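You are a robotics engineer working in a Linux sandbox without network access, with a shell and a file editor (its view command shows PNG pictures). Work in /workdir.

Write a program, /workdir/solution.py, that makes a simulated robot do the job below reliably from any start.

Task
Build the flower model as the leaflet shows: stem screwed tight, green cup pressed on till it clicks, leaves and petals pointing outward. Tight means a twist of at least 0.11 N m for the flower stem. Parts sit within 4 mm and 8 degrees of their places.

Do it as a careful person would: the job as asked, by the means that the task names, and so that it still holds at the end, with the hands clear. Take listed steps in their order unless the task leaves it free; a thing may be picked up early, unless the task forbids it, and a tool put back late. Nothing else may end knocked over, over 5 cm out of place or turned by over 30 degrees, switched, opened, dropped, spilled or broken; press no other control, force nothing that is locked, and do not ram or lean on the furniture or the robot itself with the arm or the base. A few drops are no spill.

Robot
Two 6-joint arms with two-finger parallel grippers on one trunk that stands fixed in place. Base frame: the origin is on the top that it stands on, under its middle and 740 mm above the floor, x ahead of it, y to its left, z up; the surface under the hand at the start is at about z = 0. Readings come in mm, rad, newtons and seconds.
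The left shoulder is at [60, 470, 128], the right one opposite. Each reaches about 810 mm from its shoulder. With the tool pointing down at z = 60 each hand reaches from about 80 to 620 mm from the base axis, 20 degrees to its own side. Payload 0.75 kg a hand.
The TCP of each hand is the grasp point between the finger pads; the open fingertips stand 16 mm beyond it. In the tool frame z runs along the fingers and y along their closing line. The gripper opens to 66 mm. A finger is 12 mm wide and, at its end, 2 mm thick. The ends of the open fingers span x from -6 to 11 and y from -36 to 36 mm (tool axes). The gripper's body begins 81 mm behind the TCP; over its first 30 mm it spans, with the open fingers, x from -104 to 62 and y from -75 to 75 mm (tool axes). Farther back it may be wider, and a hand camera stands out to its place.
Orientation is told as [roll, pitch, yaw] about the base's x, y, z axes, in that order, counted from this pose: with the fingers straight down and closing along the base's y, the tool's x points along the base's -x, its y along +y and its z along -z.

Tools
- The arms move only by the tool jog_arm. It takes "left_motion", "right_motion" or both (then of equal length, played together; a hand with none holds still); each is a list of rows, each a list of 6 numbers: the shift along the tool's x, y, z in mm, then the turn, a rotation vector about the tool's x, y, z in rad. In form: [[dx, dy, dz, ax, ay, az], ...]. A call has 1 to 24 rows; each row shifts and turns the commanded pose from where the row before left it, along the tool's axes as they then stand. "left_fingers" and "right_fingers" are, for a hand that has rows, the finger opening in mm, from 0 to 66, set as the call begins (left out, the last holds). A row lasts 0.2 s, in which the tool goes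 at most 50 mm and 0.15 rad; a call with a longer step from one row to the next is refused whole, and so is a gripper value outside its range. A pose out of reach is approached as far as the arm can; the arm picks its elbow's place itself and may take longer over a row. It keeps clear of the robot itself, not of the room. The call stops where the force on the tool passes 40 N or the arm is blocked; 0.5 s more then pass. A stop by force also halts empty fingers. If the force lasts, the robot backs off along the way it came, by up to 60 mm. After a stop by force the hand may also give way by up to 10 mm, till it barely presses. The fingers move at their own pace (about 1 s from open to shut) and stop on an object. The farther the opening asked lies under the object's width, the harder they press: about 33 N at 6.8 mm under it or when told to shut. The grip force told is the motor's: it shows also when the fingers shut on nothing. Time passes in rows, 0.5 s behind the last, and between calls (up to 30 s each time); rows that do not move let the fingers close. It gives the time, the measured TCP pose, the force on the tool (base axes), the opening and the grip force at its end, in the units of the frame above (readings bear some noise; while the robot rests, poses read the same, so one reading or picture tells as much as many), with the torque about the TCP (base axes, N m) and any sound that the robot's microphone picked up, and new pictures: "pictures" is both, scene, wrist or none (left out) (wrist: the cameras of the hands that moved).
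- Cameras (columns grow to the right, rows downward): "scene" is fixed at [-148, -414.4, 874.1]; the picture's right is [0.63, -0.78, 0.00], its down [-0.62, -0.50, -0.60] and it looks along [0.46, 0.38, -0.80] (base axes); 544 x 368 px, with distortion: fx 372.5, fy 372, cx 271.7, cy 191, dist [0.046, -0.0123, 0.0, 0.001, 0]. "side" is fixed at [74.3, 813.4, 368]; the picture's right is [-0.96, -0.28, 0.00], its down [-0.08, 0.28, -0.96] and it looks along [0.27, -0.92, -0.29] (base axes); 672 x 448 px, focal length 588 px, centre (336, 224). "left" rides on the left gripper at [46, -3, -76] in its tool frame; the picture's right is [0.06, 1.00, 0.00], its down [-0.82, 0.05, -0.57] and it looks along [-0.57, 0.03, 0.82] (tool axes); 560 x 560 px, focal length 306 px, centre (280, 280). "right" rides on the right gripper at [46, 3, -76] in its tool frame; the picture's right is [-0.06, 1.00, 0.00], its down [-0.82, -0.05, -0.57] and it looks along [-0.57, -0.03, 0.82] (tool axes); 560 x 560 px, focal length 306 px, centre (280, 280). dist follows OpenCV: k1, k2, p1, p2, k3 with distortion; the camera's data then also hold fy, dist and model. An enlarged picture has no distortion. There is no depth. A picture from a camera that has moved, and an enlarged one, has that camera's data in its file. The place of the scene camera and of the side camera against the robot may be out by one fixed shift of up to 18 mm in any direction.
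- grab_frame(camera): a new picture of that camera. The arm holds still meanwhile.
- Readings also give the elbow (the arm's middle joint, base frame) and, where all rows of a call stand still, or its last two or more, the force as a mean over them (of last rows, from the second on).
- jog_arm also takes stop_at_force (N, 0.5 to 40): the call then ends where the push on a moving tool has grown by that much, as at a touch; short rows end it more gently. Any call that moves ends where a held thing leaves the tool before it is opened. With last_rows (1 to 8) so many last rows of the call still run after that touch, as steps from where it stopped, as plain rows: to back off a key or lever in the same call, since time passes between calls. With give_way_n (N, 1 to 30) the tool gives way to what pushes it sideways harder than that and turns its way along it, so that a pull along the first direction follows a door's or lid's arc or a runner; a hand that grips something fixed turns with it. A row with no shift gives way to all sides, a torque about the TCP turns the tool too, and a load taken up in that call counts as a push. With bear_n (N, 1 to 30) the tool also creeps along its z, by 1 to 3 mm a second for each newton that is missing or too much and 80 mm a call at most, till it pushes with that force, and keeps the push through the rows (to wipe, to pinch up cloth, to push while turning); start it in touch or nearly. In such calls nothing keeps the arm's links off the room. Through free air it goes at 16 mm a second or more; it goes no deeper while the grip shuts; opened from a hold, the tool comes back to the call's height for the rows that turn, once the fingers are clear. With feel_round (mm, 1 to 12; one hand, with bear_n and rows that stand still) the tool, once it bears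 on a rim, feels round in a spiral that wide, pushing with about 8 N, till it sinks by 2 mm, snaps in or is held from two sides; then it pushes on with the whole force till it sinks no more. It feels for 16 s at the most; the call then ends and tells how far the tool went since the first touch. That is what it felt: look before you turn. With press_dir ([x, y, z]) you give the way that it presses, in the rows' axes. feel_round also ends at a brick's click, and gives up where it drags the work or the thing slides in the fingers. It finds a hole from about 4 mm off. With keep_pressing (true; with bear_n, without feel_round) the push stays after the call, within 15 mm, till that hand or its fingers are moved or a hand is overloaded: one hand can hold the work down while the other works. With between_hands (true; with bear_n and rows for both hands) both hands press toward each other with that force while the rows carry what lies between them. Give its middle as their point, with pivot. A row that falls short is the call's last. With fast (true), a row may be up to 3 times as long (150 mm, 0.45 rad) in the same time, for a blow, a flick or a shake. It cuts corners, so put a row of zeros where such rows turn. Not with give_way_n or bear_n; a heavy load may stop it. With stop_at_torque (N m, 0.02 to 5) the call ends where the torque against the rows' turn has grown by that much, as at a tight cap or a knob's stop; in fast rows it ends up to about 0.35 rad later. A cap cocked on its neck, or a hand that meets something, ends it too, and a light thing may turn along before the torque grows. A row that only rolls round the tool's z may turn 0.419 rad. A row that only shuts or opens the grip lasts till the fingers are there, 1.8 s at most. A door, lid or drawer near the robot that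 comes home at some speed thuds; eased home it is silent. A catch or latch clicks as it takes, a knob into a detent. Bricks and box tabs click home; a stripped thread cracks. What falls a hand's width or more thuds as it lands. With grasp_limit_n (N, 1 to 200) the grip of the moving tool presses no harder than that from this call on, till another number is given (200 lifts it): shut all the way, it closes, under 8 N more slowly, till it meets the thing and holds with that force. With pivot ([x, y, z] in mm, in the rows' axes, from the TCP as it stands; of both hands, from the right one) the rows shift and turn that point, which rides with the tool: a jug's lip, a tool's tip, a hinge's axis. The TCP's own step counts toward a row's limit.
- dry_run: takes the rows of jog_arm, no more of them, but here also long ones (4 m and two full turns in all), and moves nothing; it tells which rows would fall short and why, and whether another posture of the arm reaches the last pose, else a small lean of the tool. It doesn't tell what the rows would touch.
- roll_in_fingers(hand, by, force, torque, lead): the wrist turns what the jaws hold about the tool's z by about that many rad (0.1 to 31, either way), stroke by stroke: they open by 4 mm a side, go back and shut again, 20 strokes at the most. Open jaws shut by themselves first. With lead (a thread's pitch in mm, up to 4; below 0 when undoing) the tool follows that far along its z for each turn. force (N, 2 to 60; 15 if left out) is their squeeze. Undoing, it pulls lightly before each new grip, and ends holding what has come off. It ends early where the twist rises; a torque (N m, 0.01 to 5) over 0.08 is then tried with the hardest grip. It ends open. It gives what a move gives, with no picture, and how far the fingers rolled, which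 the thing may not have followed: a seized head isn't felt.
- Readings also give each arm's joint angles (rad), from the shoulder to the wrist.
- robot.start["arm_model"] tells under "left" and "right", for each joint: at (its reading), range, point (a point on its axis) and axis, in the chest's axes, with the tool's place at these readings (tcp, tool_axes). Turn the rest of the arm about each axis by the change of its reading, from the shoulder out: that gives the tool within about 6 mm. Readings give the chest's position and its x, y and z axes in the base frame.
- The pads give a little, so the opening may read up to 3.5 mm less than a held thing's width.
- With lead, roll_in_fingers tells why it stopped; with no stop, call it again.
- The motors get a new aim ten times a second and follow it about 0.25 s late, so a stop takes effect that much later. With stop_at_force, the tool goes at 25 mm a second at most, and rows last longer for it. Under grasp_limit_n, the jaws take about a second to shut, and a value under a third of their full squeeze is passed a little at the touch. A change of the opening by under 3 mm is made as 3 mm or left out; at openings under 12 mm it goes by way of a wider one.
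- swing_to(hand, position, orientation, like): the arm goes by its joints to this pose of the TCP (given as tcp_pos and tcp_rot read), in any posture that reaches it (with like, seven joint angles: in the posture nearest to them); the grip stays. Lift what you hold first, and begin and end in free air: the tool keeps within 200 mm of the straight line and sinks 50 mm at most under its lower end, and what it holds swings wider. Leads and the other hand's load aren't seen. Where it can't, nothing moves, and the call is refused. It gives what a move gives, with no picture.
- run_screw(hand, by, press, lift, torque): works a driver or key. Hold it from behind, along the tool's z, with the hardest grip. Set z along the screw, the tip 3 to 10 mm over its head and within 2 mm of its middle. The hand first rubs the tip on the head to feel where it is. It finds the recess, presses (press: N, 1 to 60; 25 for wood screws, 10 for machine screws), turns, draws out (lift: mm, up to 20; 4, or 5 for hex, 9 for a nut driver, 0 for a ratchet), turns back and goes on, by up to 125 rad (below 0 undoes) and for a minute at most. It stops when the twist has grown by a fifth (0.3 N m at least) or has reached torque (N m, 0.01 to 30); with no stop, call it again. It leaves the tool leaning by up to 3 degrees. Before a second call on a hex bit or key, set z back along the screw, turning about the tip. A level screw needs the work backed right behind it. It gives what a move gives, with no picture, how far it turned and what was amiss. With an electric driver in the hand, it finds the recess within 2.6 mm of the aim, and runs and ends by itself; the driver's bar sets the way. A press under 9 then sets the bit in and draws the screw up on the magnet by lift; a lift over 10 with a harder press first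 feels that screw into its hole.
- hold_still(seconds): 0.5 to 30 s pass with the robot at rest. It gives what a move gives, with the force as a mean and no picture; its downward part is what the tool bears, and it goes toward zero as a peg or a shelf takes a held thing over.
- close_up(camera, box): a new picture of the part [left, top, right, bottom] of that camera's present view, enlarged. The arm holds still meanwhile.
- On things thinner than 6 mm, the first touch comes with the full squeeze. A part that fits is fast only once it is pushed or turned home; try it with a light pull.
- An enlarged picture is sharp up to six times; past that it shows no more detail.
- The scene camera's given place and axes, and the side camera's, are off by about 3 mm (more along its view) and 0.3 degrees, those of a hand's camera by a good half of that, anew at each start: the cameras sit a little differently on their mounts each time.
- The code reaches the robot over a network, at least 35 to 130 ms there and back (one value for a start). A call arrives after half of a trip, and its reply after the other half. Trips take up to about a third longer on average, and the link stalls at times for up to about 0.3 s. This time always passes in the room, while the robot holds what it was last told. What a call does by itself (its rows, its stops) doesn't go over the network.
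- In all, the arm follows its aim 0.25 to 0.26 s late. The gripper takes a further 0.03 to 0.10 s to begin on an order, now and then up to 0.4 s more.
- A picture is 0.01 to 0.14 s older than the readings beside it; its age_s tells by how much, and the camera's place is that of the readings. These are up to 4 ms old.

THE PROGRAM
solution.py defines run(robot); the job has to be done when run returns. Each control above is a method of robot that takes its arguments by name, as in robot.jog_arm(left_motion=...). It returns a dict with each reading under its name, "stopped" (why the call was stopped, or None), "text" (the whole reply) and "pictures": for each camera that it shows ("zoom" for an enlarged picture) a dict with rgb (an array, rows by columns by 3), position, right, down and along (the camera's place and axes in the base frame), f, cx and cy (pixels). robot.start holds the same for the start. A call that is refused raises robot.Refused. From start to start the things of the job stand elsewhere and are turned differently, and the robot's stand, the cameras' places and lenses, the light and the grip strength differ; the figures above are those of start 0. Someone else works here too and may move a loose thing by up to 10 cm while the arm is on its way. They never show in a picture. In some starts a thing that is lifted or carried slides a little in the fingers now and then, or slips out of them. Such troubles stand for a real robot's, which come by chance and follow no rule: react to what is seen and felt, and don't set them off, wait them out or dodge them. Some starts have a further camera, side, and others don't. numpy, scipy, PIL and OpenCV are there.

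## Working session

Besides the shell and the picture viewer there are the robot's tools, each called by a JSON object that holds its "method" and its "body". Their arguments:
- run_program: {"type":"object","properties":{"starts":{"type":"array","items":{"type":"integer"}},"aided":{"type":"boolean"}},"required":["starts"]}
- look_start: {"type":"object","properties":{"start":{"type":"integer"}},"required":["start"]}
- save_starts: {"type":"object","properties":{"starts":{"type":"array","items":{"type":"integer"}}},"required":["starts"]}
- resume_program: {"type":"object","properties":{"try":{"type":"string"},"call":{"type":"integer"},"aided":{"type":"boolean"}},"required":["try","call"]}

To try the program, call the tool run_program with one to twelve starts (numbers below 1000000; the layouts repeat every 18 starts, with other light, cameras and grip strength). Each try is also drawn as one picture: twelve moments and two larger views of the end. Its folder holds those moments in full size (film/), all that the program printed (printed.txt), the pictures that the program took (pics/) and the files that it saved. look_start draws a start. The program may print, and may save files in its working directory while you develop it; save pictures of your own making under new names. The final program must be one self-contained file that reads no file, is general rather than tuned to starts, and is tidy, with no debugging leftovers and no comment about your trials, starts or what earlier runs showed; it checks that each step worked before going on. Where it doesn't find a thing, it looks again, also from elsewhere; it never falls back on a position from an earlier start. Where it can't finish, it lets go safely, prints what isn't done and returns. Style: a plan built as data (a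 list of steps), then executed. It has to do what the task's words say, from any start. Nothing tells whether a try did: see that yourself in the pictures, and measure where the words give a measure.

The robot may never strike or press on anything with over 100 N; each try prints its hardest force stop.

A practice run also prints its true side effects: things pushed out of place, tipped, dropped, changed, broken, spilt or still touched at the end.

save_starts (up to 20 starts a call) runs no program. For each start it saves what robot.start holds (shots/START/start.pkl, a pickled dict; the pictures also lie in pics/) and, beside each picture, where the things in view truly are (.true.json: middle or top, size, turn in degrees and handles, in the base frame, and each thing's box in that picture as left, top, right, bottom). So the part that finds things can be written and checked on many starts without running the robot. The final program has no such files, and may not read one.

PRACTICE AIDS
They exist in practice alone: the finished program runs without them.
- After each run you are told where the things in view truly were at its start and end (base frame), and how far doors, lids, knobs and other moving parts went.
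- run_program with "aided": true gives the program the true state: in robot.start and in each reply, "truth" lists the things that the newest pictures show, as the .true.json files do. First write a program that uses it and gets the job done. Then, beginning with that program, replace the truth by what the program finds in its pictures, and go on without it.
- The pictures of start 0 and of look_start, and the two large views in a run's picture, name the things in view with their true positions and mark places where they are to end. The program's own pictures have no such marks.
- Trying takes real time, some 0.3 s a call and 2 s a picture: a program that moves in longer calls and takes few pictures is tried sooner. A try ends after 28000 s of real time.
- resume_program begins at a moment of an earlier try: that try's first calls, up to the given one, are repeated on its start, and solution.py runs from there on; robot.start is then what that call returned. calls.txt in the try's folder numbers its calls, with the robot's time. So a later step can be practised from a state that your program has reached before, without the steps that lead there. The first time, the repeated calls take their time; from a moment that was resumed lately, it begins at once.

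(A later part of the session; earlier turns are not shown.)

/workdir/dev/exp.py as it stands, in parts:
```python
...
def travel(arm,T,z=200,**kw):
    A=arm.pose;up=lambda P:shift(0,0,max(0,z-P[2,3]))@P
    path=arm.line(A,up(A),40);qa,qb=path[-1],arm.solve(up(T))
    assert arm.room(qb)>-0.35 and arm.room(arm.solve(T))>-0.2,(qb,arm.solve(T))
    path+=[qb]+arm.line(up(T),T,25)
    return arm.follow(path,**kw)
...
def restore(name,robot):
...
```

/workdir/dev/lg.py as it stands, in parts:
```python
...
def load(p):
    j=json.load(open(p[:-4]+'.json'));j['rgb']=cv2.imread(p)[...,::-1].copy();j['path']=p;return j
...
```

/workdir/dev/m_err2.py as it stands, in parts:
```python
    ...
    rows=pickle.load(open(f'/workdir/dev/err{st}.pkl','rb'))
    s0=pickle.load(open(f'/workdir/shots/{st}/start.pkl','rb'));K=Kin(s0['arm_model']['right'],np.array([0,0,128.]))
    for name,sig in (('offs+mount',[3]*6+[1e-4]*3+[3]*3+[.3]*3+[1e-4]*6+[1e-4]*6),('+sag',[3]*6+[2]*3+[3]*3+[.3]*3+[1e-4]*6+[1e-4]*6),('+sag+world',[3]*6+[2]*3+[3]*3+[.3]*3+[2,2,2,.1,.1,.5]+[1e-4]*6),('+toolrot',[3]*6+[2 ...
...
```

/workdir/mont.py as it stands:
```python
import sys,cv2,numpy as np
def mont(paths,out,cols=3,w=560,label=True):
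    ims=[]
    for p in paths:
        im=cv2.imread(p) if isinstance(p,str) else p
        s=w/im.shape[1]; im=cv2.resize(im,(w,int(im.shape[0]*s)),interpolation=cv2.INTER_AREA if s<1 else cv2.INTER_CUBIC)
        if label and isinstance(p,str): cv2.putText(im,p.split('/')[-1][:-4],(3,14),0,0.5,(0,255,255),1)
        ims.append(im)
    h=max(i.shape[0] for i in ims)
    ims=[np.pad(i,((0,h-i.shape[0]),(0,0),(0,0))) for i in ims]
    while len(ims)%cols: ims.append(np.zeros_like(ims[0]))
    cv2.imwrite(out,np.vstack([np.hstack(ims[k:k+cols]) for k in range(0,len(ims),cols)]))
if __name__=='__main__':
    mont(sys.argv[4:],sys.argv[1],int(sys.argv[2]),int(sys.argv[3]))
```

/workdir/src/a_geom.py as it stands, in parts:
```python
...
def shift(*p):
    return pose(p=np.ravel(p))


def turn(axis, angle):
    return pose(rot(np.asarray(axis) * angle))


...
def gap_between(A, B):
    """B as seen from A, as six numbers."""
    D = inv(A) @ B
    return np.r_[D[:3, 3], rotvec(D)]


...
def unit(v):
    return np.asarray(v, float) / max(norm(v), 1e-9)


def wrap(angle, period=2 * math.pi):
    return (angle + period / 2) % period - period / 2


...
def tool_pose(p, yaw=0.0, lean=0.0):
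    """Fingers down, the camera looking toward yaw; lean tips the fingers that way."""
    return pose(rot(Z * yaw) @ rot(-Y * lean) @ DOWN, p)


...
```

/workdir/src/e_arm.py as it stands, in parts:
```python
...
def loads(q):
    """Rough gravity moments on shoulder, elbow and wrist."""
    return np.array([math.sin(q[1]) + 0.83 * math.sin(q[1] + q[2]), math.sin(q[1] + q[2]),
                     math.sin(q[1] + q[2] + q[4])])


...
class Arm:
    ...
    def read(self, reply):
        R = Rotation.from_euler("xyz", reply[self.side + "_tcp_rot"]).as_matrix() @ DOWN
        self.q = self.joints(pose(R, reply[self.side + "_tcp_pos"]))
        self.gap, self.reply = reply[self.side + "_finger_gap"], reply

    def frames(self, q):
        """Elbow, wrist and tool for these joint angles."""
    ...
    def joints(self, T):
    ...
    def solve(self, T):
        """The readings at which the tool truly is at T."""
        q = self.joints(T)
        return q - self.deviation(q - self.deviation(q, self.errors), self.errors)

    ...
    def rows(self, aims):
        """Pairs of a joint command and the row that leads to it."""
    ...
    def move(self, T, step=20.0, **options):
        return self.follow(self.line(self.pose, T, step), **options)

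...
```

```bash
cd /workdir; cat src/e_arm.py; cat dev/env.py
```

```text
# ----------------------------------------------------------------------------
# Arms. Joints: waist, shoulder, elbow, forearm roll, wrist pitch, wrist roll.
# ----------------------------------------------------------------------------
LOWEST = np.array([-2.9, -1.5, 0.38, -2.6, 0.25, -2.9])
HIGHEST = np.array([2.9, 1.38, 2.8, 2.6, 2.15, 2.9])


def about_y(angle):
    c, s = math.cos(angle), math.sin(angle)
    return np.array([[c, 0, s], [0, 1, 0], [-s, 0, c]])


def about_z(angle):
    c, s = math.cos(angle), math.sin(angle)
    return np.array([[c, -s, 0], [s, c, 0], [0, 0, 1]])


def loads(q):
    """Rough gravity moments on shoulder, elbow and wrist."""
    return np.array([math.sin(q[1]) + 0.83 * math.sin(q[1] + q[2]), math.sin(q[1] + q[2]),
                     math.sin(q[1] + q[2] + q[4])])


def lags(q):
    """How far each joint's command has to lead it when it moves down, and when it moves up."""
    shoulder, _, wrist = loads(q)
    return (np.array([-0.18, -1.38 * shoulder, -0.78, -0.21, -0.32 - 0.25 * wrist, -0.22]) * DEG,
            np.array([0.18, 0.35 - 0.52 * shoulder, 0.11, 0.21, 0.16 - 0.25 * wrist, 0.22]) * DEG)


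class Arm:
    """Poses are those of the true tool. errors holds what has been learnt about the readings."""

    def __init__(self, robot, side):
        self.robot, self.side = robot, side
        model = robot.start["arm_model"][side]
        points = np.array(model["point"])
        self.shoulder = points[1] + robot.start["chest position"]
        self.links = norm(points[3] - points[1]), norm(points[5] - points[3]), norm(model["tcp"] - points[5])
        self.errors = np.zeros(9)
        self.read(robot.start)
        self.aim = self.q + np.mean(lags(self.q), axis=0)
        eye = robot.start["pictures"][side]
        self.mount = inv(self.frames(self.q)[2]) @ eye_of(eye)
        self.gains, self.held = np.ones(3), None

    def read(self, reply):
        R = Rotation.from_euler("xyz", reply[self.side + "_tcp_rot"]).as_matrix() @ DOWN
        self.q = self.joints(pose(R, reply[self.side + "_tcp_pos"]))
        self.gap, self.reply = reply[self.side + "_finger_gap"], reply

    def frames(self, q):
        """Elbow, wrist and tool for these joint angles."""
        waist = about_z(q[0])
        forearm = waist @ about_y(q[1] + q[2])
        elbow = self.shoulder + self.links[0] * (waist @ about_y(q[1]))[:, 2]
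        wrist = elbow + self.links[1] * forearm[:, 2]
        R = forearm @ about_z(q[3]) @ about_y(q[4]) @ about_z(q[5])
        return elbow, wrist, pose(R, wrist + self.links[2] * R[:, 2])

    def joints(self, T):
        upper, fore, hand = self.links
        wrist = T[:3, 3] - hand * T[:3, 2] - self.shoulder
        out, span = math.hypot(*wrist[:2]), norm(wrist)
        bend = math.acos(max(-1, min(1, (span ** 2 - upper ** 2 - fore ** 2) / (2 * upper * fore))))
        lift = math.atan2(out, wrist[2]) - math.atan2(fore * math.sin(bend), upper + fore * math.cos(bend))
        R = (about_z(heading(wrist)) @ about_y(lift + bend)).T @ T[:3, :3]
        return np.array([heading(wrist), lift, bend, math.atan2(R[1, 2], R[0, 2]),
                         math.acos(max(-1, min(1, R[2, 2]))), math.atan2(R[2, 1], -R[2, 0])])

    def deviation(self, q, errors):
        off = errors[:6].copy()
        off[[1, 2, 4]] += errors[6:] * loads(q)
        return off

    def tool(self, q, errors=None):
        return self.frames(q + self.deviation(q, self.errors if errors is None else errors))[2]

    @property
    def pose(self):
        return self.tool(self.q)

    @property
    def eye(self):
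        return self.pose @ self.mount

    def solve(self, T):
        """The readings at which the tool truly is at T."""
        q = self.joints(T)
        return q - self.deviation(q - self.deviation(q, self.errors), self.errors)

    def room(self, q):
        """How far (rad) these joint angles keep from their limits."""
        return min(np.min(q - LOWEST), np.min(HIGHEST - q))

    def call(self, control, **arguments):
        reply = getattr(self.robot, control)(**arguments)
        self.read(reply)
        return reply

    def rows(self, aims):
        """Pairs of a joint command and the row that leads to it."""
        rows = []
        for last, aim in zip([self.aim] + aims, aims):
            pieces, excess = 1, 2
            while excess > 1:
                steps = np.linspace(last, aim, pieces + 1)
                tools = [self.frames(q)[2] for q in steps]
                gaps = [gap_between(A, B) for A, B in zip(tools, tools[1:])]
                excess = max(np.abs(aim - last).max() / pieces / 0.2,
                             *(max(norm(gap[:3]) / 48, norm(gap[3:]) / 0.145) for gap in gaps))
                pieces = math.ceil(pieces * excess)
            rows += zip(steps[1:], (gap.tolist() for gap in gaps))
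        return rows

    def jog(self, rows, fingers=None, **options):
        if fingers is not None:
            options[self.side + "_fingers"] = float(np.clip(fingers, 0, 66))
        return self.call("jog_arm", **{self.side + "_motion": rows}, **options)

    def follow(self, path, fingers=None, free=True, **options):
        """Go through these readings, leading each joint by its lag. Tells whether nothing stopped the arm."""
        start, anchor, aim, way, aims = self.q, self.q, self.aim, np.zeros(6), []
        for q in path:
            moving = np.abs(q - anchor) > 0.05 * DEG
            way, anchor = np.where(moving, np.sign(q - anchor), way), np.where(moving, q, anchor)
            down, up = lags(q)
            aim = np.where(way == 0, aim, anchor + np.where(way > 0, up, down))
            aims.append(aim)
        rows = self.rows(aims)
        for k in range(0, len(rows), 24):
            reply = self.jog([row for _, row in rows[k:k + 24]], fingers, **options)
            self.aim, fingers = rows[k:k + 24][-1][0], None
            if reply["stopped"]:
                self.aim = self.q
                return False
        if free:
            down, up = lags(self.q)
            likely = np.where(way == 0, np.clip(self.aim, self.q + down, self.q + up),
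                              self.q + np.where(way > 0, up, down))
            self.aim = self.aim + 0.7 * (likely - self.aim)
        return True

    def line(self, A, B, step=20.0):
        gap = gap_between(A, B)
        count = int(max(norm(gap[:3]), 330 * norm(gap[3:])) / step) + 1
        return [self.solve(blend(A, B, k / count)) for k in range(1, count + 1)]

    def move(self, T, step=20.0, **options):
        return self.follow(self.line(self.pose, T, step), **options)

    def settle(self, T, within=1.0, tries=3):
        for _ in range(tries):
            gap = gap_between(self.pose, T)
            if norm(gap[:3]) < within and norm(gap[3:]) < within * 0.8 * DEG:
                break
            self.move(T)

    def fingers(self, gap, **options):
        return self.jog([[0] * 6], gap, **options)

    def picture(self, data):
        screens = [(finger_shape(self.gap), self.pose)]
        return Picture(data, self.eye, self.gains, screens)

    def look(self, points=None, margin=12.0):
        """A picture by the hand's camera; enlarged round these points, if any are given."""
        if points is None:
            return self.picture(self.robot.grab_frame(camera=self.side)["pictures"][self.side])
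        lens = self.robot.start["pictures"][self.side]
        size = lens["rgb"].shape[0]
        local = put(inv(self.eye), np.reshape(points, (-1, 3)))
        depth = np.maximum(local[:, 2:], 20)
        uv = np.clip([lens["cx"], lens["cy"]] + lens["f"] * local[:, :2] / depth, 0, size)
        side = int(np.clip(np.ptp(uv, axis=0).max() + 2 * margin * lens["f"] / np.median(depth), size / 6, size))
        left, top = np.clip((uv.min(0) + uv.max(0) - side) / 2, 0, size - side).astype(int).tolist()
        reply = self.robot.close_up(camera=self.side, box=[left, top, left + side, top + side])
        return self.picture(reply["pictures"]["zoom"])

    def learn_mount(self):
        """Find where the camera sits against the fingers."""
        picture, T = self.look(), self.pose
        picture.screens = []
        found = fit([picture], finger_shape(self.gap), T, 5, belief(T, 1.8, 0.15 * DEG, about=self.mount[:3, 3]))
        if found.score > 0.3:
            self.mount = inv(found.pose) @ self.eye
        return found


def eye_of(data):
    U, _, V = np.linalg.svd(np.array([data["right"], data["down"], data["along"]]).T)
    return pose(U @ V, data["position"])


class Bearings:
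    """A Kalman filter over both arms' reading errors and the poses of the base and the cup."""

    def __init__(self, arms):
        self.arms, self.marks = arms, {}
        self.spread = np.diag(np.r_[np.tile([1.2] * 6 + [0.5] * 3, 2) * DEG, np.ones(12)] ** 2)

    def block(self, kind):
        return slice(18, 24) if kind is BASE else slice(24, 30)

    def loosen(self, thing, shifts, turns):
        """The thing may have moved by about this much."""
        k = self.block(thing.kind)
        self.spread[k, k] += np.diag(np.r_[shifts, turns] ** 2)

    def mark(self, thing, shifts, turns):
        k = self.block(thing.kind)
        self.marks[thing.kind.name] = thing
        self.spread[k], self.spread[:, k] = 0, 0
        self.loosen(thing, shifts, turns)

    def sight(self, arm, thing, found):
        seen = inv(arm.eye) @ found.pose
        H, first = np.zeros((6, 30)), 9 * self.arms.index(arm)
        H[:, self.block(thing.kind)] = np.eye(6)
        for k, nudge in enumerate(np.eye(9) * 1e-4):
            H[:, first + k] = -gap_between(found.pose, arm.tool(arm.q, arm.errors + nudge) @ arm.mount @ seen) / 1e-4
        noise = (np.linalg.inv(found.information)
                 + np.linalg.inv(belief(found.pose, 0.35, 0.12 * DEG, about=(inv(seen))[:3, 3])))
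        miss = gap_between(thing.pose, found.pose)
        weight = np.linalg.inv(H @ self.spread @ H.T + noise)
        gain = self.spread @ H.T @ weight
        change = gain @ miss
        self.spread = self.spread - gain @ H @ self.spread
        self.spread = (self.spread + self.spread.T) / 2
        for k, each in enumerate(self.arms):
            each.errors = each.errors + change[9 * k:9 * k + 9]
        for mark in self.marks.values():
            mark.pose = mark.pose @ step_of(change[self.block(mark.kind)])
        return miss @ weight @ miss
"""development harness: loads src, wraps the robot with a log, saves overlays"""
import sys,glob,pickle,os,time,json
for _f in sorted(glob.glob('/workdir/src/[a-z]_*.py')): exec(compile(open(_f).read(),_f,'exec'))
np.set_printoptions(precision=2,suppress=True,linewidth=170)
class Logged:
    def __init__(s,robot,start=None):
        s.r=robot;s.start=start or robot.start;s.n=0;s.h='left';s.Refused=robot.Refused;s.f=open('calls.log','w')
    def __getattr__(s,name):
        def f(**kw):
            r=getattr(s.r,name)(**kw);s.n+=1
            short={k:(len(v) if 'motion' in k else v) for k,v in kw.items()}
            extra=[l for l in r['text'].split('\n') if not l.startswith(('left_','right_','chest','time','left joints','right joints'))]
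            h='left' if 'left_motion' in kw or kw.get('hand')=='left' else 'right' if 'right_motion' in kw or 'hand' in kw else s.h;s.h=h
            s.f.write(f"{s.n} t={r.get('time')} {name} {short} "+(f"pos {r[h+'_tcp_pos']} F {r[h+'_ft_force']} M {r[h+'_moment']} gap {r[h+'_finger_gap']} {r[h+'_grasp_force']}" if h+'_tcp_pos' in r else '')+(f" | {' | '.join(extra)}" if name not in('close_up','grab_frame') else '')+'\n');s.f.flush()
            return r
        return f
def overlay(p,items,name=None,scale=1):
    im=cv2.resize(np.clip(p.rgb,0,255).astype(np.uint8)[...,::-1].copy(),None,fx=scale,fy=scale,interpolation=cv2.INTER_CUBIC)
    for it in items:
        sh,T=it[:2]
        scr=joined([p.triangles(*o) for o in p.screens]) if p.screens else None
        l=outline(p,sh,T,scr,150)
        if l is None: continue
        for u in l.uv: cv2.circle(im,tuple(((u*scale-0.5)*16).astype(int)),10,it[2] if len(it)>2 else (255,255,0),-1,cv2.LINE_AA,4)
    if name: cv2.imwrite(name,im)
    return im
def show(T): return f'{T[:3,3].round(1)} {(rotvec(T)/DEG).round(1)}'
```

```bash
cd /workdir; cat dev/exp.py; cat solution.py; ls runs/015_start0; tail -30 runs/015_start0/calls.log
```

```text
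exec(open('/workdir/dev/env.py').read())
class Thing:
    def __init__(s,kind,T): s.kind,s.pose=kind,T
def travel(arm,T,z=200,**kw):
    A=arm.pose;up=lambda P:shift(0,0,max(0,z-P[2,3]))@P
    path=arm.line(A,up(A),40);qa,qb=path[-1],arm.solve(up(T))
    assert arm.room(qb)>-0.35 and arm.room(arm.solve(T))>-0.2,(qb,arm.solve(T))
    path+=[qb]+arm.line(up(T),T,25)
    return arm.follow(path,**kw)
def viewpose(arm,p,dist,yaw,lean=0,pix=(0,-0.42)):
    T=tool_pose([0,0,0],yaw,lean);C=T@arm.mount
    T[:3,3]=np.array(p)-C[:3,:3]@unit([*pix,1])*dist-C[:3,3];return T
def multi(P,S,T0,yaws=(0,),reach=10,good=0.6,spread=12,pr=None):
    best=None
    for dx in((0,0),(1,0),(-1,0),(0,1),(0,-1),(1,1),(-1,1),(1,-1),(-1,-1)):
        for a in yaws:
            T=shift(dx[0]*spread,dx[1]*spread,0)@T0@turn(Z,a*DEG)
            r=fit([P],S,T,reach,pr(T) if pr else belief(T,15,0.08,about=S.middle))
            if best is None or r.score*min(r.seen,100)>best.score*min(best.seen,100): best=r
            if best.score>good: return best
    return best
def bearing(arm,p): return heading(np.asarray(p)-arm.shoulder)
def observe(R,arm,B,th,tag='',others=(),reach=6,bare=False):
    S=th.kind.bare if bare else th.kind.shape
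    P=arm.look(put(th.pose,S.points),15);P.screens+=list(others)
    f=multi(P,S,th.pose,reach=reach,good=0.45 if th.kind is BASE else 0.6)
    overlay(P,[(S,f.pose)],f'o{R.n:03d}.png')
    m=''
    if B and f.score>0.35: m='chi %.1f'%B.sight(arm,th,f)
    elif f.score>0.35: th.pose=f.pose
    print(R.n,tag,th.kind.name,'%.2f'%f.score,f.seen,show(f.pose),m)
    return f,P
def save(name,R,*objs):
    for o in objs:
        if isinstance(o,Arm): o.robot=None
    import copyreg
    things=[o for o in objs if isinstance(o,Thing)]
    for t in things: t.kind=t.kind.name
    pickle.dump((R.n,R.start,[(type(o).__name__,{k:v for k,v in o.__dict__.items() if k not in('arms','marks')}) for o in objs]),open(f'/workdir/dev/st_{name}.pkl','wb'))
    for t in things: t.kind=globals()[t.kind.upper()]
    for o in objs:
        if isinstance(o,Arm): o.robot=R
    print('saved',name,'at call',R.n)
def restore(name,robot):
    n,start,L=pickle.load(open(f'/workdir/dev/st_{name}.pkl','rb'));R=Logged(robot,start);R.n=n;out=[]
    for c,d in L:
        o=object.__new__(globals()[c]);o.__dict__.update(d);out.append(o)
        if c=='Arm': o.robot=R
        if c=='Thing': o.kind=globals()[o.kind.upper()]
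    for o in out:
        if isinstance(o,Bearings): o.arms=out[:2];o.marks={t.kind.name:t for t in out if isinstance(t,Thing) and t.kind in(BASE,CUP)}
    return (R,*out)
def grip(z,yaw=0,lean=0,x=0):
    "tool in the part's frame: fingertips' middle at (x,0,z)"
    return tool_pose([x,0,z],yaw,lean)@shift(-3.5,0,-16)
def held_fit(R,arm,kind,rel,tag='',P=None,reach=4):
    T=arm.pose@rel
    if P is None: P=arm.look(put(T,kind.shape.points),8)
    f=fit([P],kind.shape,T,reach,belief(T,(3,0.7,3),np.array([2,8,2])*DEG,arm.pose,about=put(inv(rel),[3.5,0,14])))
    overlay(P,[(kind.shape,f.pose)],f'h{R.n:03d}.png')
    new=inv(arm.pose)@f.pose
    print(R.n,'held',tag,'%.2f'%f.score,f.seen,'change',show(inv(rel)@new),'sd',np.sqrt(np.diag(np.linalg.inv(f.information)))*np.r_[1,1,1,57,57,57])
    return new
def lag(a): return ((a.aim-a.q)/DEG).round(2)
def tpose(c,yaw,tilt,mid): return shift(c)@turn(Z,yaw*DEG)@turn(Y,tilt*DEG)@shift(-np.array(mid))
def pick(R,a,th,g,gap=40,z=200,others=()):
    G=th.pose@g
    travel(a,shift(0,0,45)@G,z,fingers=gap);f,P=observe(R,a,None,th,bare=True,others=others)
    G=th.pose@g
    a.move(shift(0,0,12)@G);a.move(G,8);a.settle(G,0.8);a.fingers(0,grasp_limit_n=200)
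    rel=inv(a.pose)@th.pose
    a.move(shift(0,0,40)@G,10);return held_fit(R,a,th.kind,rel,'picked')
exec(open('/workdir/dev/exp.py').read())
def run(robot):
    R,L,a,B,base,cup=restore('leaf',robot);seat=a.seat
    p=base.pose[:3,3]
    T=viewpose(L,seat[:3,3]+[0,0,20],260,-130*DEG,45*DEG);print(show(T),L.solve(T))
    T=viewpose(L,seat[:3,3]+[0,0,20],260,-50*DEG,45*DEG);print(show(T),L.solve(T))
    travel(L,T,200)
    rel=inv(grip(4,180*DEG,10*DEG))
    def watch(rel):
        P=L.look(put(base.pose,np.array([[70,0,0],[-70,0,0],[0,70,0],[0,-130,70]])),5)
        fb=fit([P],BASE.shape,base.pose,5,belief(base.pose,4,1*DEG),others=[(STEM.shape,base.pose)])
        T=fb.pose@inv(base.pose)@a.pose@rel
        fl=fit([P],LEAF.shape,T,5,belief(T,4,4*DEG),others=[(STEM.shape,fb.pose),(finger_shape(a.gap),fb.pose@inv(base.pose)@a.pose)])
        overlay(P,[(BASE.shape,fb.pose),(LEAF.shape,fl.pose),(STEM.shape,fb.pose)],f'w{R.n}.png')
        print(R.n,'watch %.2f %.2f'%(fb.score,fl.score),show(inv(fb.pose@LEAF_SEATS[1])@fl.pose),'reck',show(inv(seat)@a.pose@rel))
        L.look(put(seat,[[0,0,0],[0,0,40]]),10)
    watch(rel)
    G=shift(1.5,1.5,17)@seat@inv(rel);a.move(G,5);a.settle(G,0.7);watch(rel)
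    d=a.pose[:3,:3].T@-Z
    r=a.jog([[0]*6]*2,bear_n=12,feel_round=4,press_dir=d.tolist());print(show(inv(seat)@a.pose@rel),lag(a));watch(rel)
    r=a.jog([[0]*6]*4);print(show(inv(seat)@a.pose@rel))
    r=a.jog([[0]*6]*10,bear_n=25,press_dir=d.tolist());print(show(inv(seat)@a.pose@rel),lag(a));watch(rel)
    r=a.jog([[0]*6]*4);print(show(inv(seat)@a.pose@rel))
calls.log
calls.txt
film
film.png
pics
printed.txt
solution.py
w211.png
w217.png
w220.png
w224.png
210 t=271.6 jog_arm {'left_motion': 13} pos [261.6, 49.1, 172.8] F [0.2, 0.0, 3.2] M [0.1, 0.07, 0.11] gap 65.9 0.1 | 
211 t=None close_up {'camera': 'left', 'box': [189, 7, 425, 243]} 
212 t=None close_up {'camera': 'left', 'box': [236, 107, 329, 200]} 
213 t=274.6 jog_arm {'right_motion': 11} pos [352.7, -52.8, 65.1] F [4.8, 4.2, 5.9] M [-0.29, 0.06, 0.03] gap 12.4 32.8 | 
214 t=275.4 jog_arm {'right_motion': 1} pos [352.4, -51.9, 69.5] F [0.6, 2.3, -4.4] M [-0.2, 0.01, 0.05] gap 12.4 32.9 | 
215 t=276.2 jog_arm {'right_motion': 1} pos [352.1, -51.9, 69.7] F [-5.8, -8.6, -1.1] M [0.16, -0.07, -0.07] gap 12.4 33.2 | 
216 t=277.0 jog_arm {'right_motion': 1} pos [352.5, -51.1, 69.3] F [-6.7, -8.8, 0.1] M [-0.19, 0.06, 0.01] gap 12.4 33.5 | 
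217 t=None close_up {'camera': 'left', 'box': [189, 7, 425, 243]} 
218 t=None close_up {'camera': 'left', 'box': [236, 107, 329, 200]} 
219 t=295.1 jog_arm {'right_motion': 2, 'bear_n': 12, 'feel_round': 4, 'press_dir': [0.17156132255738296, 0.0033963261705867846, 0.9851675885710536]} pos [355.1, -44.2, 64.8] F [1.5, 2.3, 9.0] M [0.15, -0.22, -0.03] gap 12.4 33.0 | the right tool went since the first touch: [-0.9, 2.8, -0.3]
220 t=None close_up {'camera': 'left', 'box': [189, 7, 425, 243]} 
221 t=None close_up {'camera': 'left', 'box': [236, 107, 329, 200]} 
222 t=296.7 jog_arm {'right_motion': 4} pos [354.7, -44.5, 64.8] F [1.6, 2.6, 8.5] M [0.15, -0.25, -0.04] gap 12.4 32.9 | 
223 t=299.3 jog_arm {'right_motion': 10, 'bear_n': 25, 'press_dir': [0.17156132255738296, 0.0033963261705867846, 0.9851675885710536]} pos [356.1, -42.1, 64.7] F [-0.4, -3.8, 26.3] M [-0.36, 0.18, 0.07] gap 12.4 33.0 | 
224 t=None close_up {'camera': 'left', 'box': [189, 7, 425, 243]} 
225 t=None close_up {'camera': 'left', 'box': [236, 107, 329, 200]} 
226 t=300.9 jog_arm {'right_motion': 4} pos [356.2, -41.6, 64.7] F [-1.2, -1.8, 25.6] M [-0.37, 0.18, 0.08] gap 12.4 33.0 | 
```

```bash
cd /workdir; cat runs/015_start0/printed.txt; ls runs/015_start0/pics; rm -f v/*.png; python mont.py v/a.png 4 400 runs/015_start0/w21*.png runs/015_start0/w22*.png runs/015_start0/pics/*zoom.png
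```

```text
[435.6  49.5 173. ] [136.9  63.9 -56.7] [-0.6   1.04  0.43 -0.77  1.71  1.58]
[264.   50.3 173. ] [ 58.  124.5 -24. ] [-1.23  0.18  1.78  0.57  0.49 -0.74]
211 watch 0.87 0.68 [ 6.8  0.5 24. ] [ 6.8 -4.5 -2.1] reck [ 4.  -1.2 23.2] [ 4.1 -7.9  2.1]
217 watch 0.83 0.93 [-1.2  3.1 19.5] [ 0.5 -0.5  1.2] reck [-1.5  2.  17.4] [ 0.1 -0.1  0.1]
[-8.3  6.6 13. ] [ 1.6  1.6 -0.6] [-0.33 -0.6  -1.46 -0.37  2.89 -0.35]
220 watch 0.81 0.97 [-7.2  8.  15.2] [-1.9 -0.2 -1.1] reck [-8.3  6.6 13. ] [ 1.6  1.6 -0.6]
[-8.1  6.1 13. ] [ 1.6  1.5 -0.5]
[-10.5   8.4  13. ] [ 2.4  2.5 -0.7] [-0.34 -0.33 -2.07 -0.65  4.35 -0.17]
224 watch 0.83 0.00 [-10.5   8.4  13. ] [ 2.4  2.5 -0.7] reck [-10.5   8.4  13. ] [ 2.4  2.5 -0.7]
[-11.    8.6  13. ] [ 2.5  2.7 -0.8]
251_zoom.json
251_zoom.png
252_zoom.json
252_zoom.png
257_zoom.json
257_zoom.png
258_zoom.json
258_zoom.png
261_zoom.json
261_zoom.png
262_zoom.json
262_zoom.png
265_zoom.json
265_zoom.png
266_zoom.json
266_zoom.png
```

View /workdir/v/a.png

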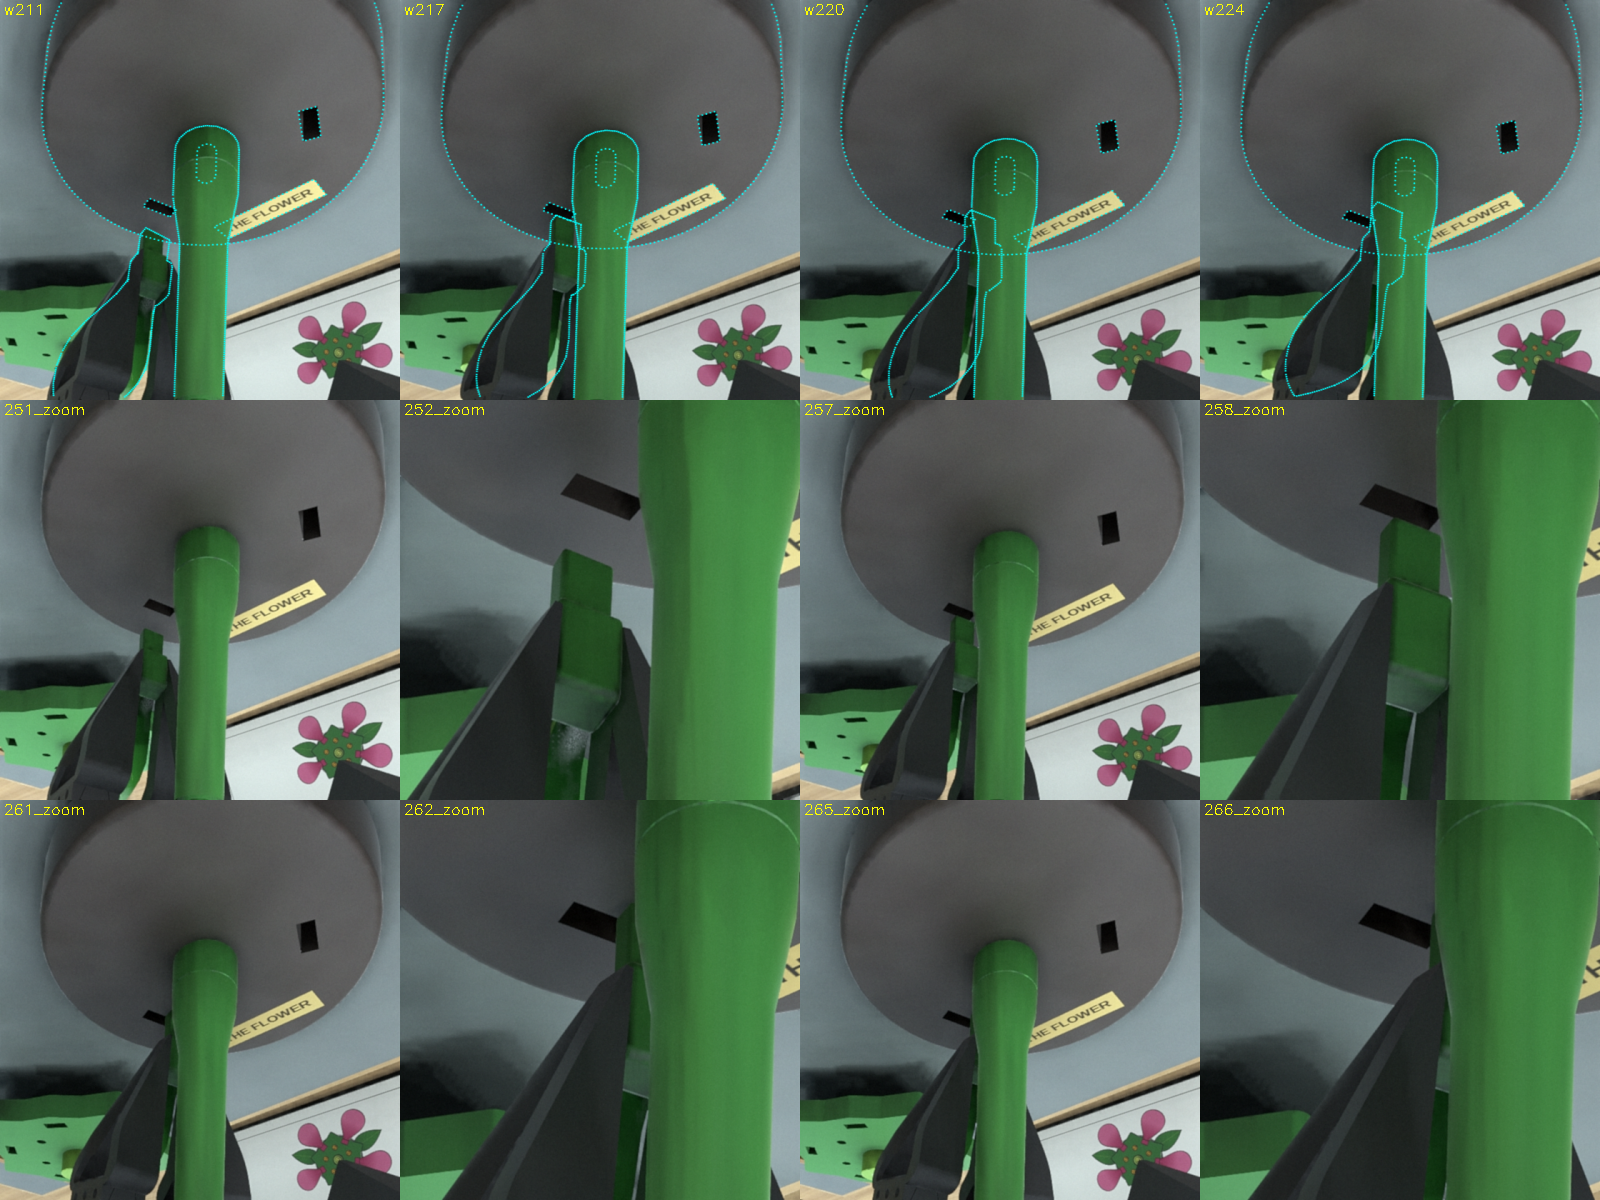

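```bash
cd /workdir; cat dev/m_fr.py; cat dev/m_rest2.py; cat dev/lg.py; ls runs/00[5-9]*/ runs/01[0-4]*/ | grep -v png | head -80
```

```text
exec(open('/workdir/dev/vis.py').read())
L=getlog('006_start0');s0=pickle.load(open(f'/workdir/shots/0/start.pkl','rb'));K=Kin(s0['arm_model']['left'],np.array([0,0,128.]))
for nm in 'AB':
  k=0
  for e in L:
    if e['tag'][-1:]==nm:
        q=np.array(e['left_joint angles'])[[0,1,3,4,5,6]];q,_=K.ik(read_T(e,'left'),q);qc,_=K.ik(e['cmd']['left'],q);k+=1
        if k%3==0 or e['tag'][0]!='l': print(e['tag'],((qc-q)/DEG),(e['cmd']['left'][:3,3]-e['left_tcp_pos']).round(1),e['left_ft_force'])
exec(open('/workdir/dev/vis.py').read())
out=[]
q=dict(BASE);S=base_shape(q);views=[]
P=pic('/workdir/runs/002_start0/pics/006_zoom.png');r=multi(P,S,shift(338,-11,32),[-3,3,-9],good=0.5);views.append([P,r.pose]);print(r.score,r.pose[:3,3],rotvec(r.pose)/DEG)
for st in(7,13):
    t=truth(st,'base')[0]
    for e in [e for e in getlog(f'004_start{st}') if e['tag']=='calib' and 'left' in e['files']][:10]:
        P=pic(e['files']['left']);r=multi(P,S,shift(*t['centre'][:2],32)@turn(Z,(t['yaw']-90)*DEG),[0,5,-5],good=0.5)
        if r.score>0.35: views.append([P,r.pose])
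print(len(views))
q=shapefit(base_shape,q,[k for k in q if k not in('R',)],views,rounds=8);S=base_shape(q);out+=[draw(P,[(S,T)]) for P,T in views[0:3]]
q=dict(STAMEN);S=stamen_shape(q);views=[]
for f,ys in (('003_start0/pics/032',(-237,-195)),('003_start0/pics/035',(-279,-321)),('003_start0/pics/037',(-237,-279,-321)),('002_start0/pics/004',(-195,)),('005_start0/pics/019',(-195,))):
    P=pic(f'/workdir/runs/{f}_zoom.png')
    for y in ys:
        r=multi(P,S,shift(253,y,20),good=0.5,spread=8,pr=lambda T:belief(T,10,0.03,about=S.middle));print(f,y,round(r.score,2),r.pose[:3,3]);views.append([P,r.pose,belief(r.pose,20,0.03)])
q=shapefit(stamen_shape,q,[k for k in q if k not in('z2','z3','r8','r0','r1','z0','z1','r2')],views,rounds=10,reach=3);S=stamen_shape(q);out+=[draw(views[k][0],[(S,v[1]) for v in views if v[0] is views[k][0]]) for k in (0,4)]
q=dict(STEM);S=stem_shape(q);views=[]
for f in ('003_start0/pics/032','003_start0/pics/030','005_start0/pics/018','002_start0/pics/004','004_start7/pics/013'):
    P=pic(f'/workdir/runs/{f}_zoom.png');r=multi(P,S,shift(305,-230,8),good=0.5,pr=lambda T:belief(T,10,0.03,about=S.middle));print(f,round(r.score,2),r.pose[:3,3]);views.append([P,r.pose,belief(r.pose,20,0.02)])
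q=shapefit(stem_shape,q,[k for k in q if k not in('z0','z6')],views,rounds=10,reach=3);S=stem_shape(q);out+=[draw(P,[(S,T)]) for P,T,_ in views[0:1]]
mont(out,'/workdir/v/a.png',3,500)
import sys; sys.path.insert(0,'/workdir/dev');sys.path.insert(0,'/workdir')
from xlib import *
import json,glob
from mont import mont
np.set_printoptions(precision=2,suppress=True,linewidth=170)
def load(p):
    j=json.load(open(p[:-4]+'.json'));j['rgb']=cv2.imread(p)[...,::-1].copy();j['path']=p;return j
def getlog(run):
    L=pickle.load(open(f'/workdir/runs/{run}/log.pkl','rb'))
    F={}
    for f in sorted(glob.glob(f'/workdir/runs/{run}/pics/*.png')):
        n,k=f.split('/')[-1][:-4].split('_')
        if int(n): F.setdefault(k,[]).append(f)
    for e in L:
        e['files']={k:F[k].pop(0) for k in e['pics']}
    return L
runs/005_start0/:
calls.txt
film
log.pkl
pics
printed.txt
solution.py

runs/006_start0/:
calls.txt
film
log.pkl
pics
printed.txt
solution.py

runs/007_start0/:
calls.txt
film
log.pkl
pics
printed.txt
solution.py

runs/007_start5/:
calls.txt
film
log.pkl
pics
printed.txt
solution.py

runs/008_start0/:
calls.log
calls.txt
film
pics
printed.txt
solution.py

runs/009_start0/:
calls.log
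calls.txt
film
pics
printed.txt
solution.py

runs/010_start0/:
calls.log
calls.txt
film
pics
printed.txt
solution.py

runs/011_start0/:
calls.log
calls.txt
film
pics
printed.txt
solution.py

runs/012_start0/:
calls.log
calls.txt
film
pics
printed.txt
solution.py

runs/013_start0/:
calls.log
calls.txt
film
pics
printed.txt
solution.py
```

```bash
cd /workdir; cat > dev/m_k.py <<'E'
exec(open('/workdir/dev/env.py').read())
class Fake: pass
for run,st in (('006_start0',0),('007_start0',0),('007_start5',5)):
    L=pickle.load(open(f'/workdir/runs/{run}/log.pkl','rb'));r=Fake();r.start=pickle.load(open(f'/workdir/shots/{st}/start.pkl','rb'))
    for side in('left','right'):
        a=Arm(r,side);D=[];Tq=[];Q=[]
        for e in L:
            if side+'_tcp_pos' not in e or 'cmd' not in e or side not in e['cmd']: continue
            a.read(e);qc=a.joints(e['cmd'][side]);T=a.frames(a.q)[2]
            J=np.array([gap_between(T,a.frames(a.q+d)[2])/1e-5 for d in np.eye(6)*1e-5]).T
            W=np.r_[T[:3,:3].T@e[side+'_ft_force']/1000,T[:3,:3].T@e[side+'_moment']]
            D.append(wrap(qc-a.q));Tq.append(J.T@W);Q.append(a.q)
        D,Tq,Q=map(np.array,(D,Tq,Q))
        if len(D)<20: continue
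        ok=np.abs(D).max(1)<0.15
        print(run,side,len(D),ok.sum())
        G=np.array([loads(q) for q in Q])
        for j in range(6):
            A=np.c_[Tq[:,j],np.ones(len(D))] if j not in(1,2,4) else np.c_[Tq[:,j],np.ones(len(D)),G[:,[1,2,4].index(j)]]
            c=np.linalg.lstsq(A[ok],D[ok,j]/DEG,rcond=None)[0]
            print('  ',j,c.round(3),'res',np.std(A[ok]@c-D[ok,j]/DEG).round(3),'sd',np.std(D[ok,j]/DEG).round(3),'tq sd',Tq[ok,j].std().round(3))
E
python dev/m_k.py
```

```text
006_start0 left 168 168
   0 [-0.14 -0.01] res 0.171 sd 0.173 tq sd 0.215
   1 [-0.49 -0.19 -0.34] res 0.302 sd 0.541 tq sd 0.865
   2 [-0.15  3.81 -4.44] res 0.341 sd 0.426 tq sd 1.038
   3 [-0.46 -0.03] res 0.14 sd 0.155 tq sd 0.144
   4 [-0.11 -0.05  0.1 ] res 0.305 sd 0.312 tq sd 0.584
   5 [-1.59  0.04] res 0.178 sd 0.184 tq sd 0.03
006_start0 right 168 168
   0 [0.08 0.01] res 0.053 sd 0.055 tq sd 0.179
   1 [ 0.02 -0.91  1.01] res 0.035 sd 0.103 tq sd 0.199
   2 [ -0.05  17.08 -17.29] res 0.039 sd 0.143 tq sd 0.435
   3 [-0.43  0.02] res 0.155 sd 0.162 tq sd 0.11
   4 [0.01 0.15 2.42] res 0.03 sd 0.084 tq sd 0.214
   5 [-0.32  0.01] res 0.047 sd 0.048 tq sd 0.022
007_start0 left 143 143
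   0 [0.02 0.22] res 0.204 sd 0.204 tq sd 0.224
   1 [-0.01 -0.45 -0.18] res 0.363 sd 0.367 tq sd 0.527
   2 [-0.23 -7.06  6.91] res 0.232 sd 0.422 tq sd 1.478
   3 [-0.36 -0.13] res 0.151 sd 0.159 tq sd 0.135
   4 [ 0.1  -0.18 -0.51] res 0.21 sd 0.236 tq sd 0.904
   5 [-1.02  0.16] res 0.221 sd 0.222 tq sd 0.022
007_start0 right 143 143
   0 [-0.09  0.01] res 0.105 sd 0.107 tq sd 0.22
   1 [ 0.24  0.71 -1.12] res 0.626 sd 0.698 tq sd 0.597
   2 [-0.16  2.62 -2.85] res 0.25 sd 0.362 tq sd 1.716
   3 [-0.13 -0.03] res 0.124 sd 0.125 tq sd 0.128
   4 [ 0.04  0.04 -0.07] res 0.194 sd 0.202 tq sd 1.266
   5 [-0.68 -0.01] res 0.164 sd 0.165 tq sd 0.024
007_start5 left 143 143
   0 [-0.07  0.1 ] res 0.202 sd 0.203 tq sd 0.214
   1 [ 0.15 -0.51 -0.28] res 0.394 sd 0.406 tq sd 0.532
   2 [ -0.2  -12.16  12.18] res 0.257 sd 0.426 tq sd 1.501
   3 [-0.35 -0.06] res 0.154 sd 0.161 tq sd 0.131
   4 [ 0.08 -0.31 -0.57] res 0.274 sd 0.289 tq sd 0.973
   5 [-2.71  0.05] res 0.189 sd 0.201 tq sd 0.025
007_start5 right 143 143
   0 [-0.07 -0.01] res 0.186 sd 0.187 tq sd 0.207
   1 [-0.13 -0.34  0.13] res 0.467 sd 0.472 tq sd 0.458
   2 [-0.24 -4.09  3.88] res 0.199 sd 0.377 tq sd 1.32
   3 [-0.15 -0.06] res 0.186 sd 0.187 tq sd 0.135
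   4 [ 0.04 -0.   -0.16] res 0.225 sd 0.229 tq sd 0.841
   5 [-1.31 -0.06] res 0.218 sd 0.22 tq sd 0.024
```

```bash
cd /workdir; cat > solution.py <<'E'
exec(open('/workdir/dev/exp.py').read())
def run(robot):
    R,L,Rt,B,base,cup=restore('cal',robot);a=L
    rng=np.random.default_rng(0);D=[]
    for p,yaw,lean in(((240,70),-40,0),((450,70),-40,15),((240,-60),-70,25),((440,70),40,0)):
        T=tool_pose([*p,TRAY],yaw*DEG,lean*DEG)@shift(-3.5,0,-16)
        travel(a,shift(0,0,15)@T,150,fingers=0)
        a.move(T,5);q0=a.solve(T)
        for k in range(16):
            dz=rng.uniform(6,20) if k else 6
            G=shift(*rng.normal(0,dz*0.12,2),-dz)@T@turn(unit(rng.normal(size=3)),1.5*DEG)
            aim=a.solve(G);rows=a.rows([(aim+a.aim)/2,aim]);r=a.jog([x for _,x in rows]+[[0]*6]*3)
            if r['stopped']: print('stopped');a.aim=a.q;break
            a.aim=aim;D.append((aim,a.q,r['left_ft_force'],r['left_moment']))
        a.move(shift(0,0,30)@T)
    pickle.dump(D,open('/workdir/dev/k.pkl','wb'))
E
```

```text
(no output)
```

{"method": "resume_program", "body": {"try": "010_start0", "call": 31}}

```text
start 0: the program ran to its end; ended at 171 s after 62 calls; force stops 1, the hardest at 49 N; side effects: none; picture: runs/016_start0/film.png
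truly, at the start (base frame, mm): flower model base middle [338.0, -11.0, 26.0], turned 87.0 degrees; model petal middle [213.0, 347.0, 5.0], turned 25.0 degrees; model petal middle [345.0, 284.0, 35.0], turned -90.0 degrees; model petal middle [430.0, 284.0, 35.0], turned -90.0 degrees; model petal middle [300.0, 164.0, 35.0], turned -90.0 degrees; model petal middle [390.0, 164.0, 35.0], turned -90.0 degrees; model leaf middle [460.0, -340.0, 41.0], turned -90.0 degrees; model leaf middle [341.0, -431.0, 3.0], turned -166.0 degrees; model stamen middle [253.0, -195.0, 44.0], turned -90.0 degrees; model stamen middle [253.0, -237.0, 44.0], turned -90.0 degrees; model stamen middle [253.0, -279.0, 44.0], turned -90.0 degrees; model stamen middle [253.0, -321.0, 44.0], turned -90.0 degrees; model stamen middle [253.0, -363.0, 44.0], turned -90.0 degrees; model pistil middle [278.0, -137.0, 47.0], turned 37.0 degrees; flower stem middle [305.0, -230.0, 67.0], turned -90.0 degrees; sepal cup middle [400.0, -195.0, 34.0], turned -90.0 degrees
truly, at the end (base frame, mm): flower model base middle [338.0, -11.0, 26.0], turned 87.0 degrees; model petal middle [213.0, 347.0, 5.0], turned 25.0 degrees; model petal middle [345.0, 284.0, 35.0], turned -90.0 degrees; model petal middle [430.0, 284.0, 35.0], turned -90.0 degrees; model petal middle [300.0, 164.0, 35.0], turned -90.0 degrees; model petal middle [390.0, 164.0, 35.0], turned -90.0 degrees; model leaf middle [460.0, -340.0, 41.0], turned -90.0 degrees; model leaf middle [341.0, -431.0, 3.0], turned -166.0 degrees; model stamen middle [253.0, -195.0, 44.0], turned -90.0 degrees; model stamen middle [253.0, -237.0, 44.0], turned -90.0 degrees; model stamen middle [253.0, -279.0, 44.0], turned -90.0 degrees; model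 stamen middle [253.0, -321.0, 44.0], turned -90.0 degrees; model stamen middle [253.0, -363.0, 44.0], turned -90.0 degrees; model pistil middle [278.0, -137.0, 47.0], turned 37.0 degrees; flower stem middle [305.0, -230.0, 67.0], turned -90.0 degrees; sepal cup middle [400.0, -195.0, 34.0], turned -90.0 degrees
stopped
```

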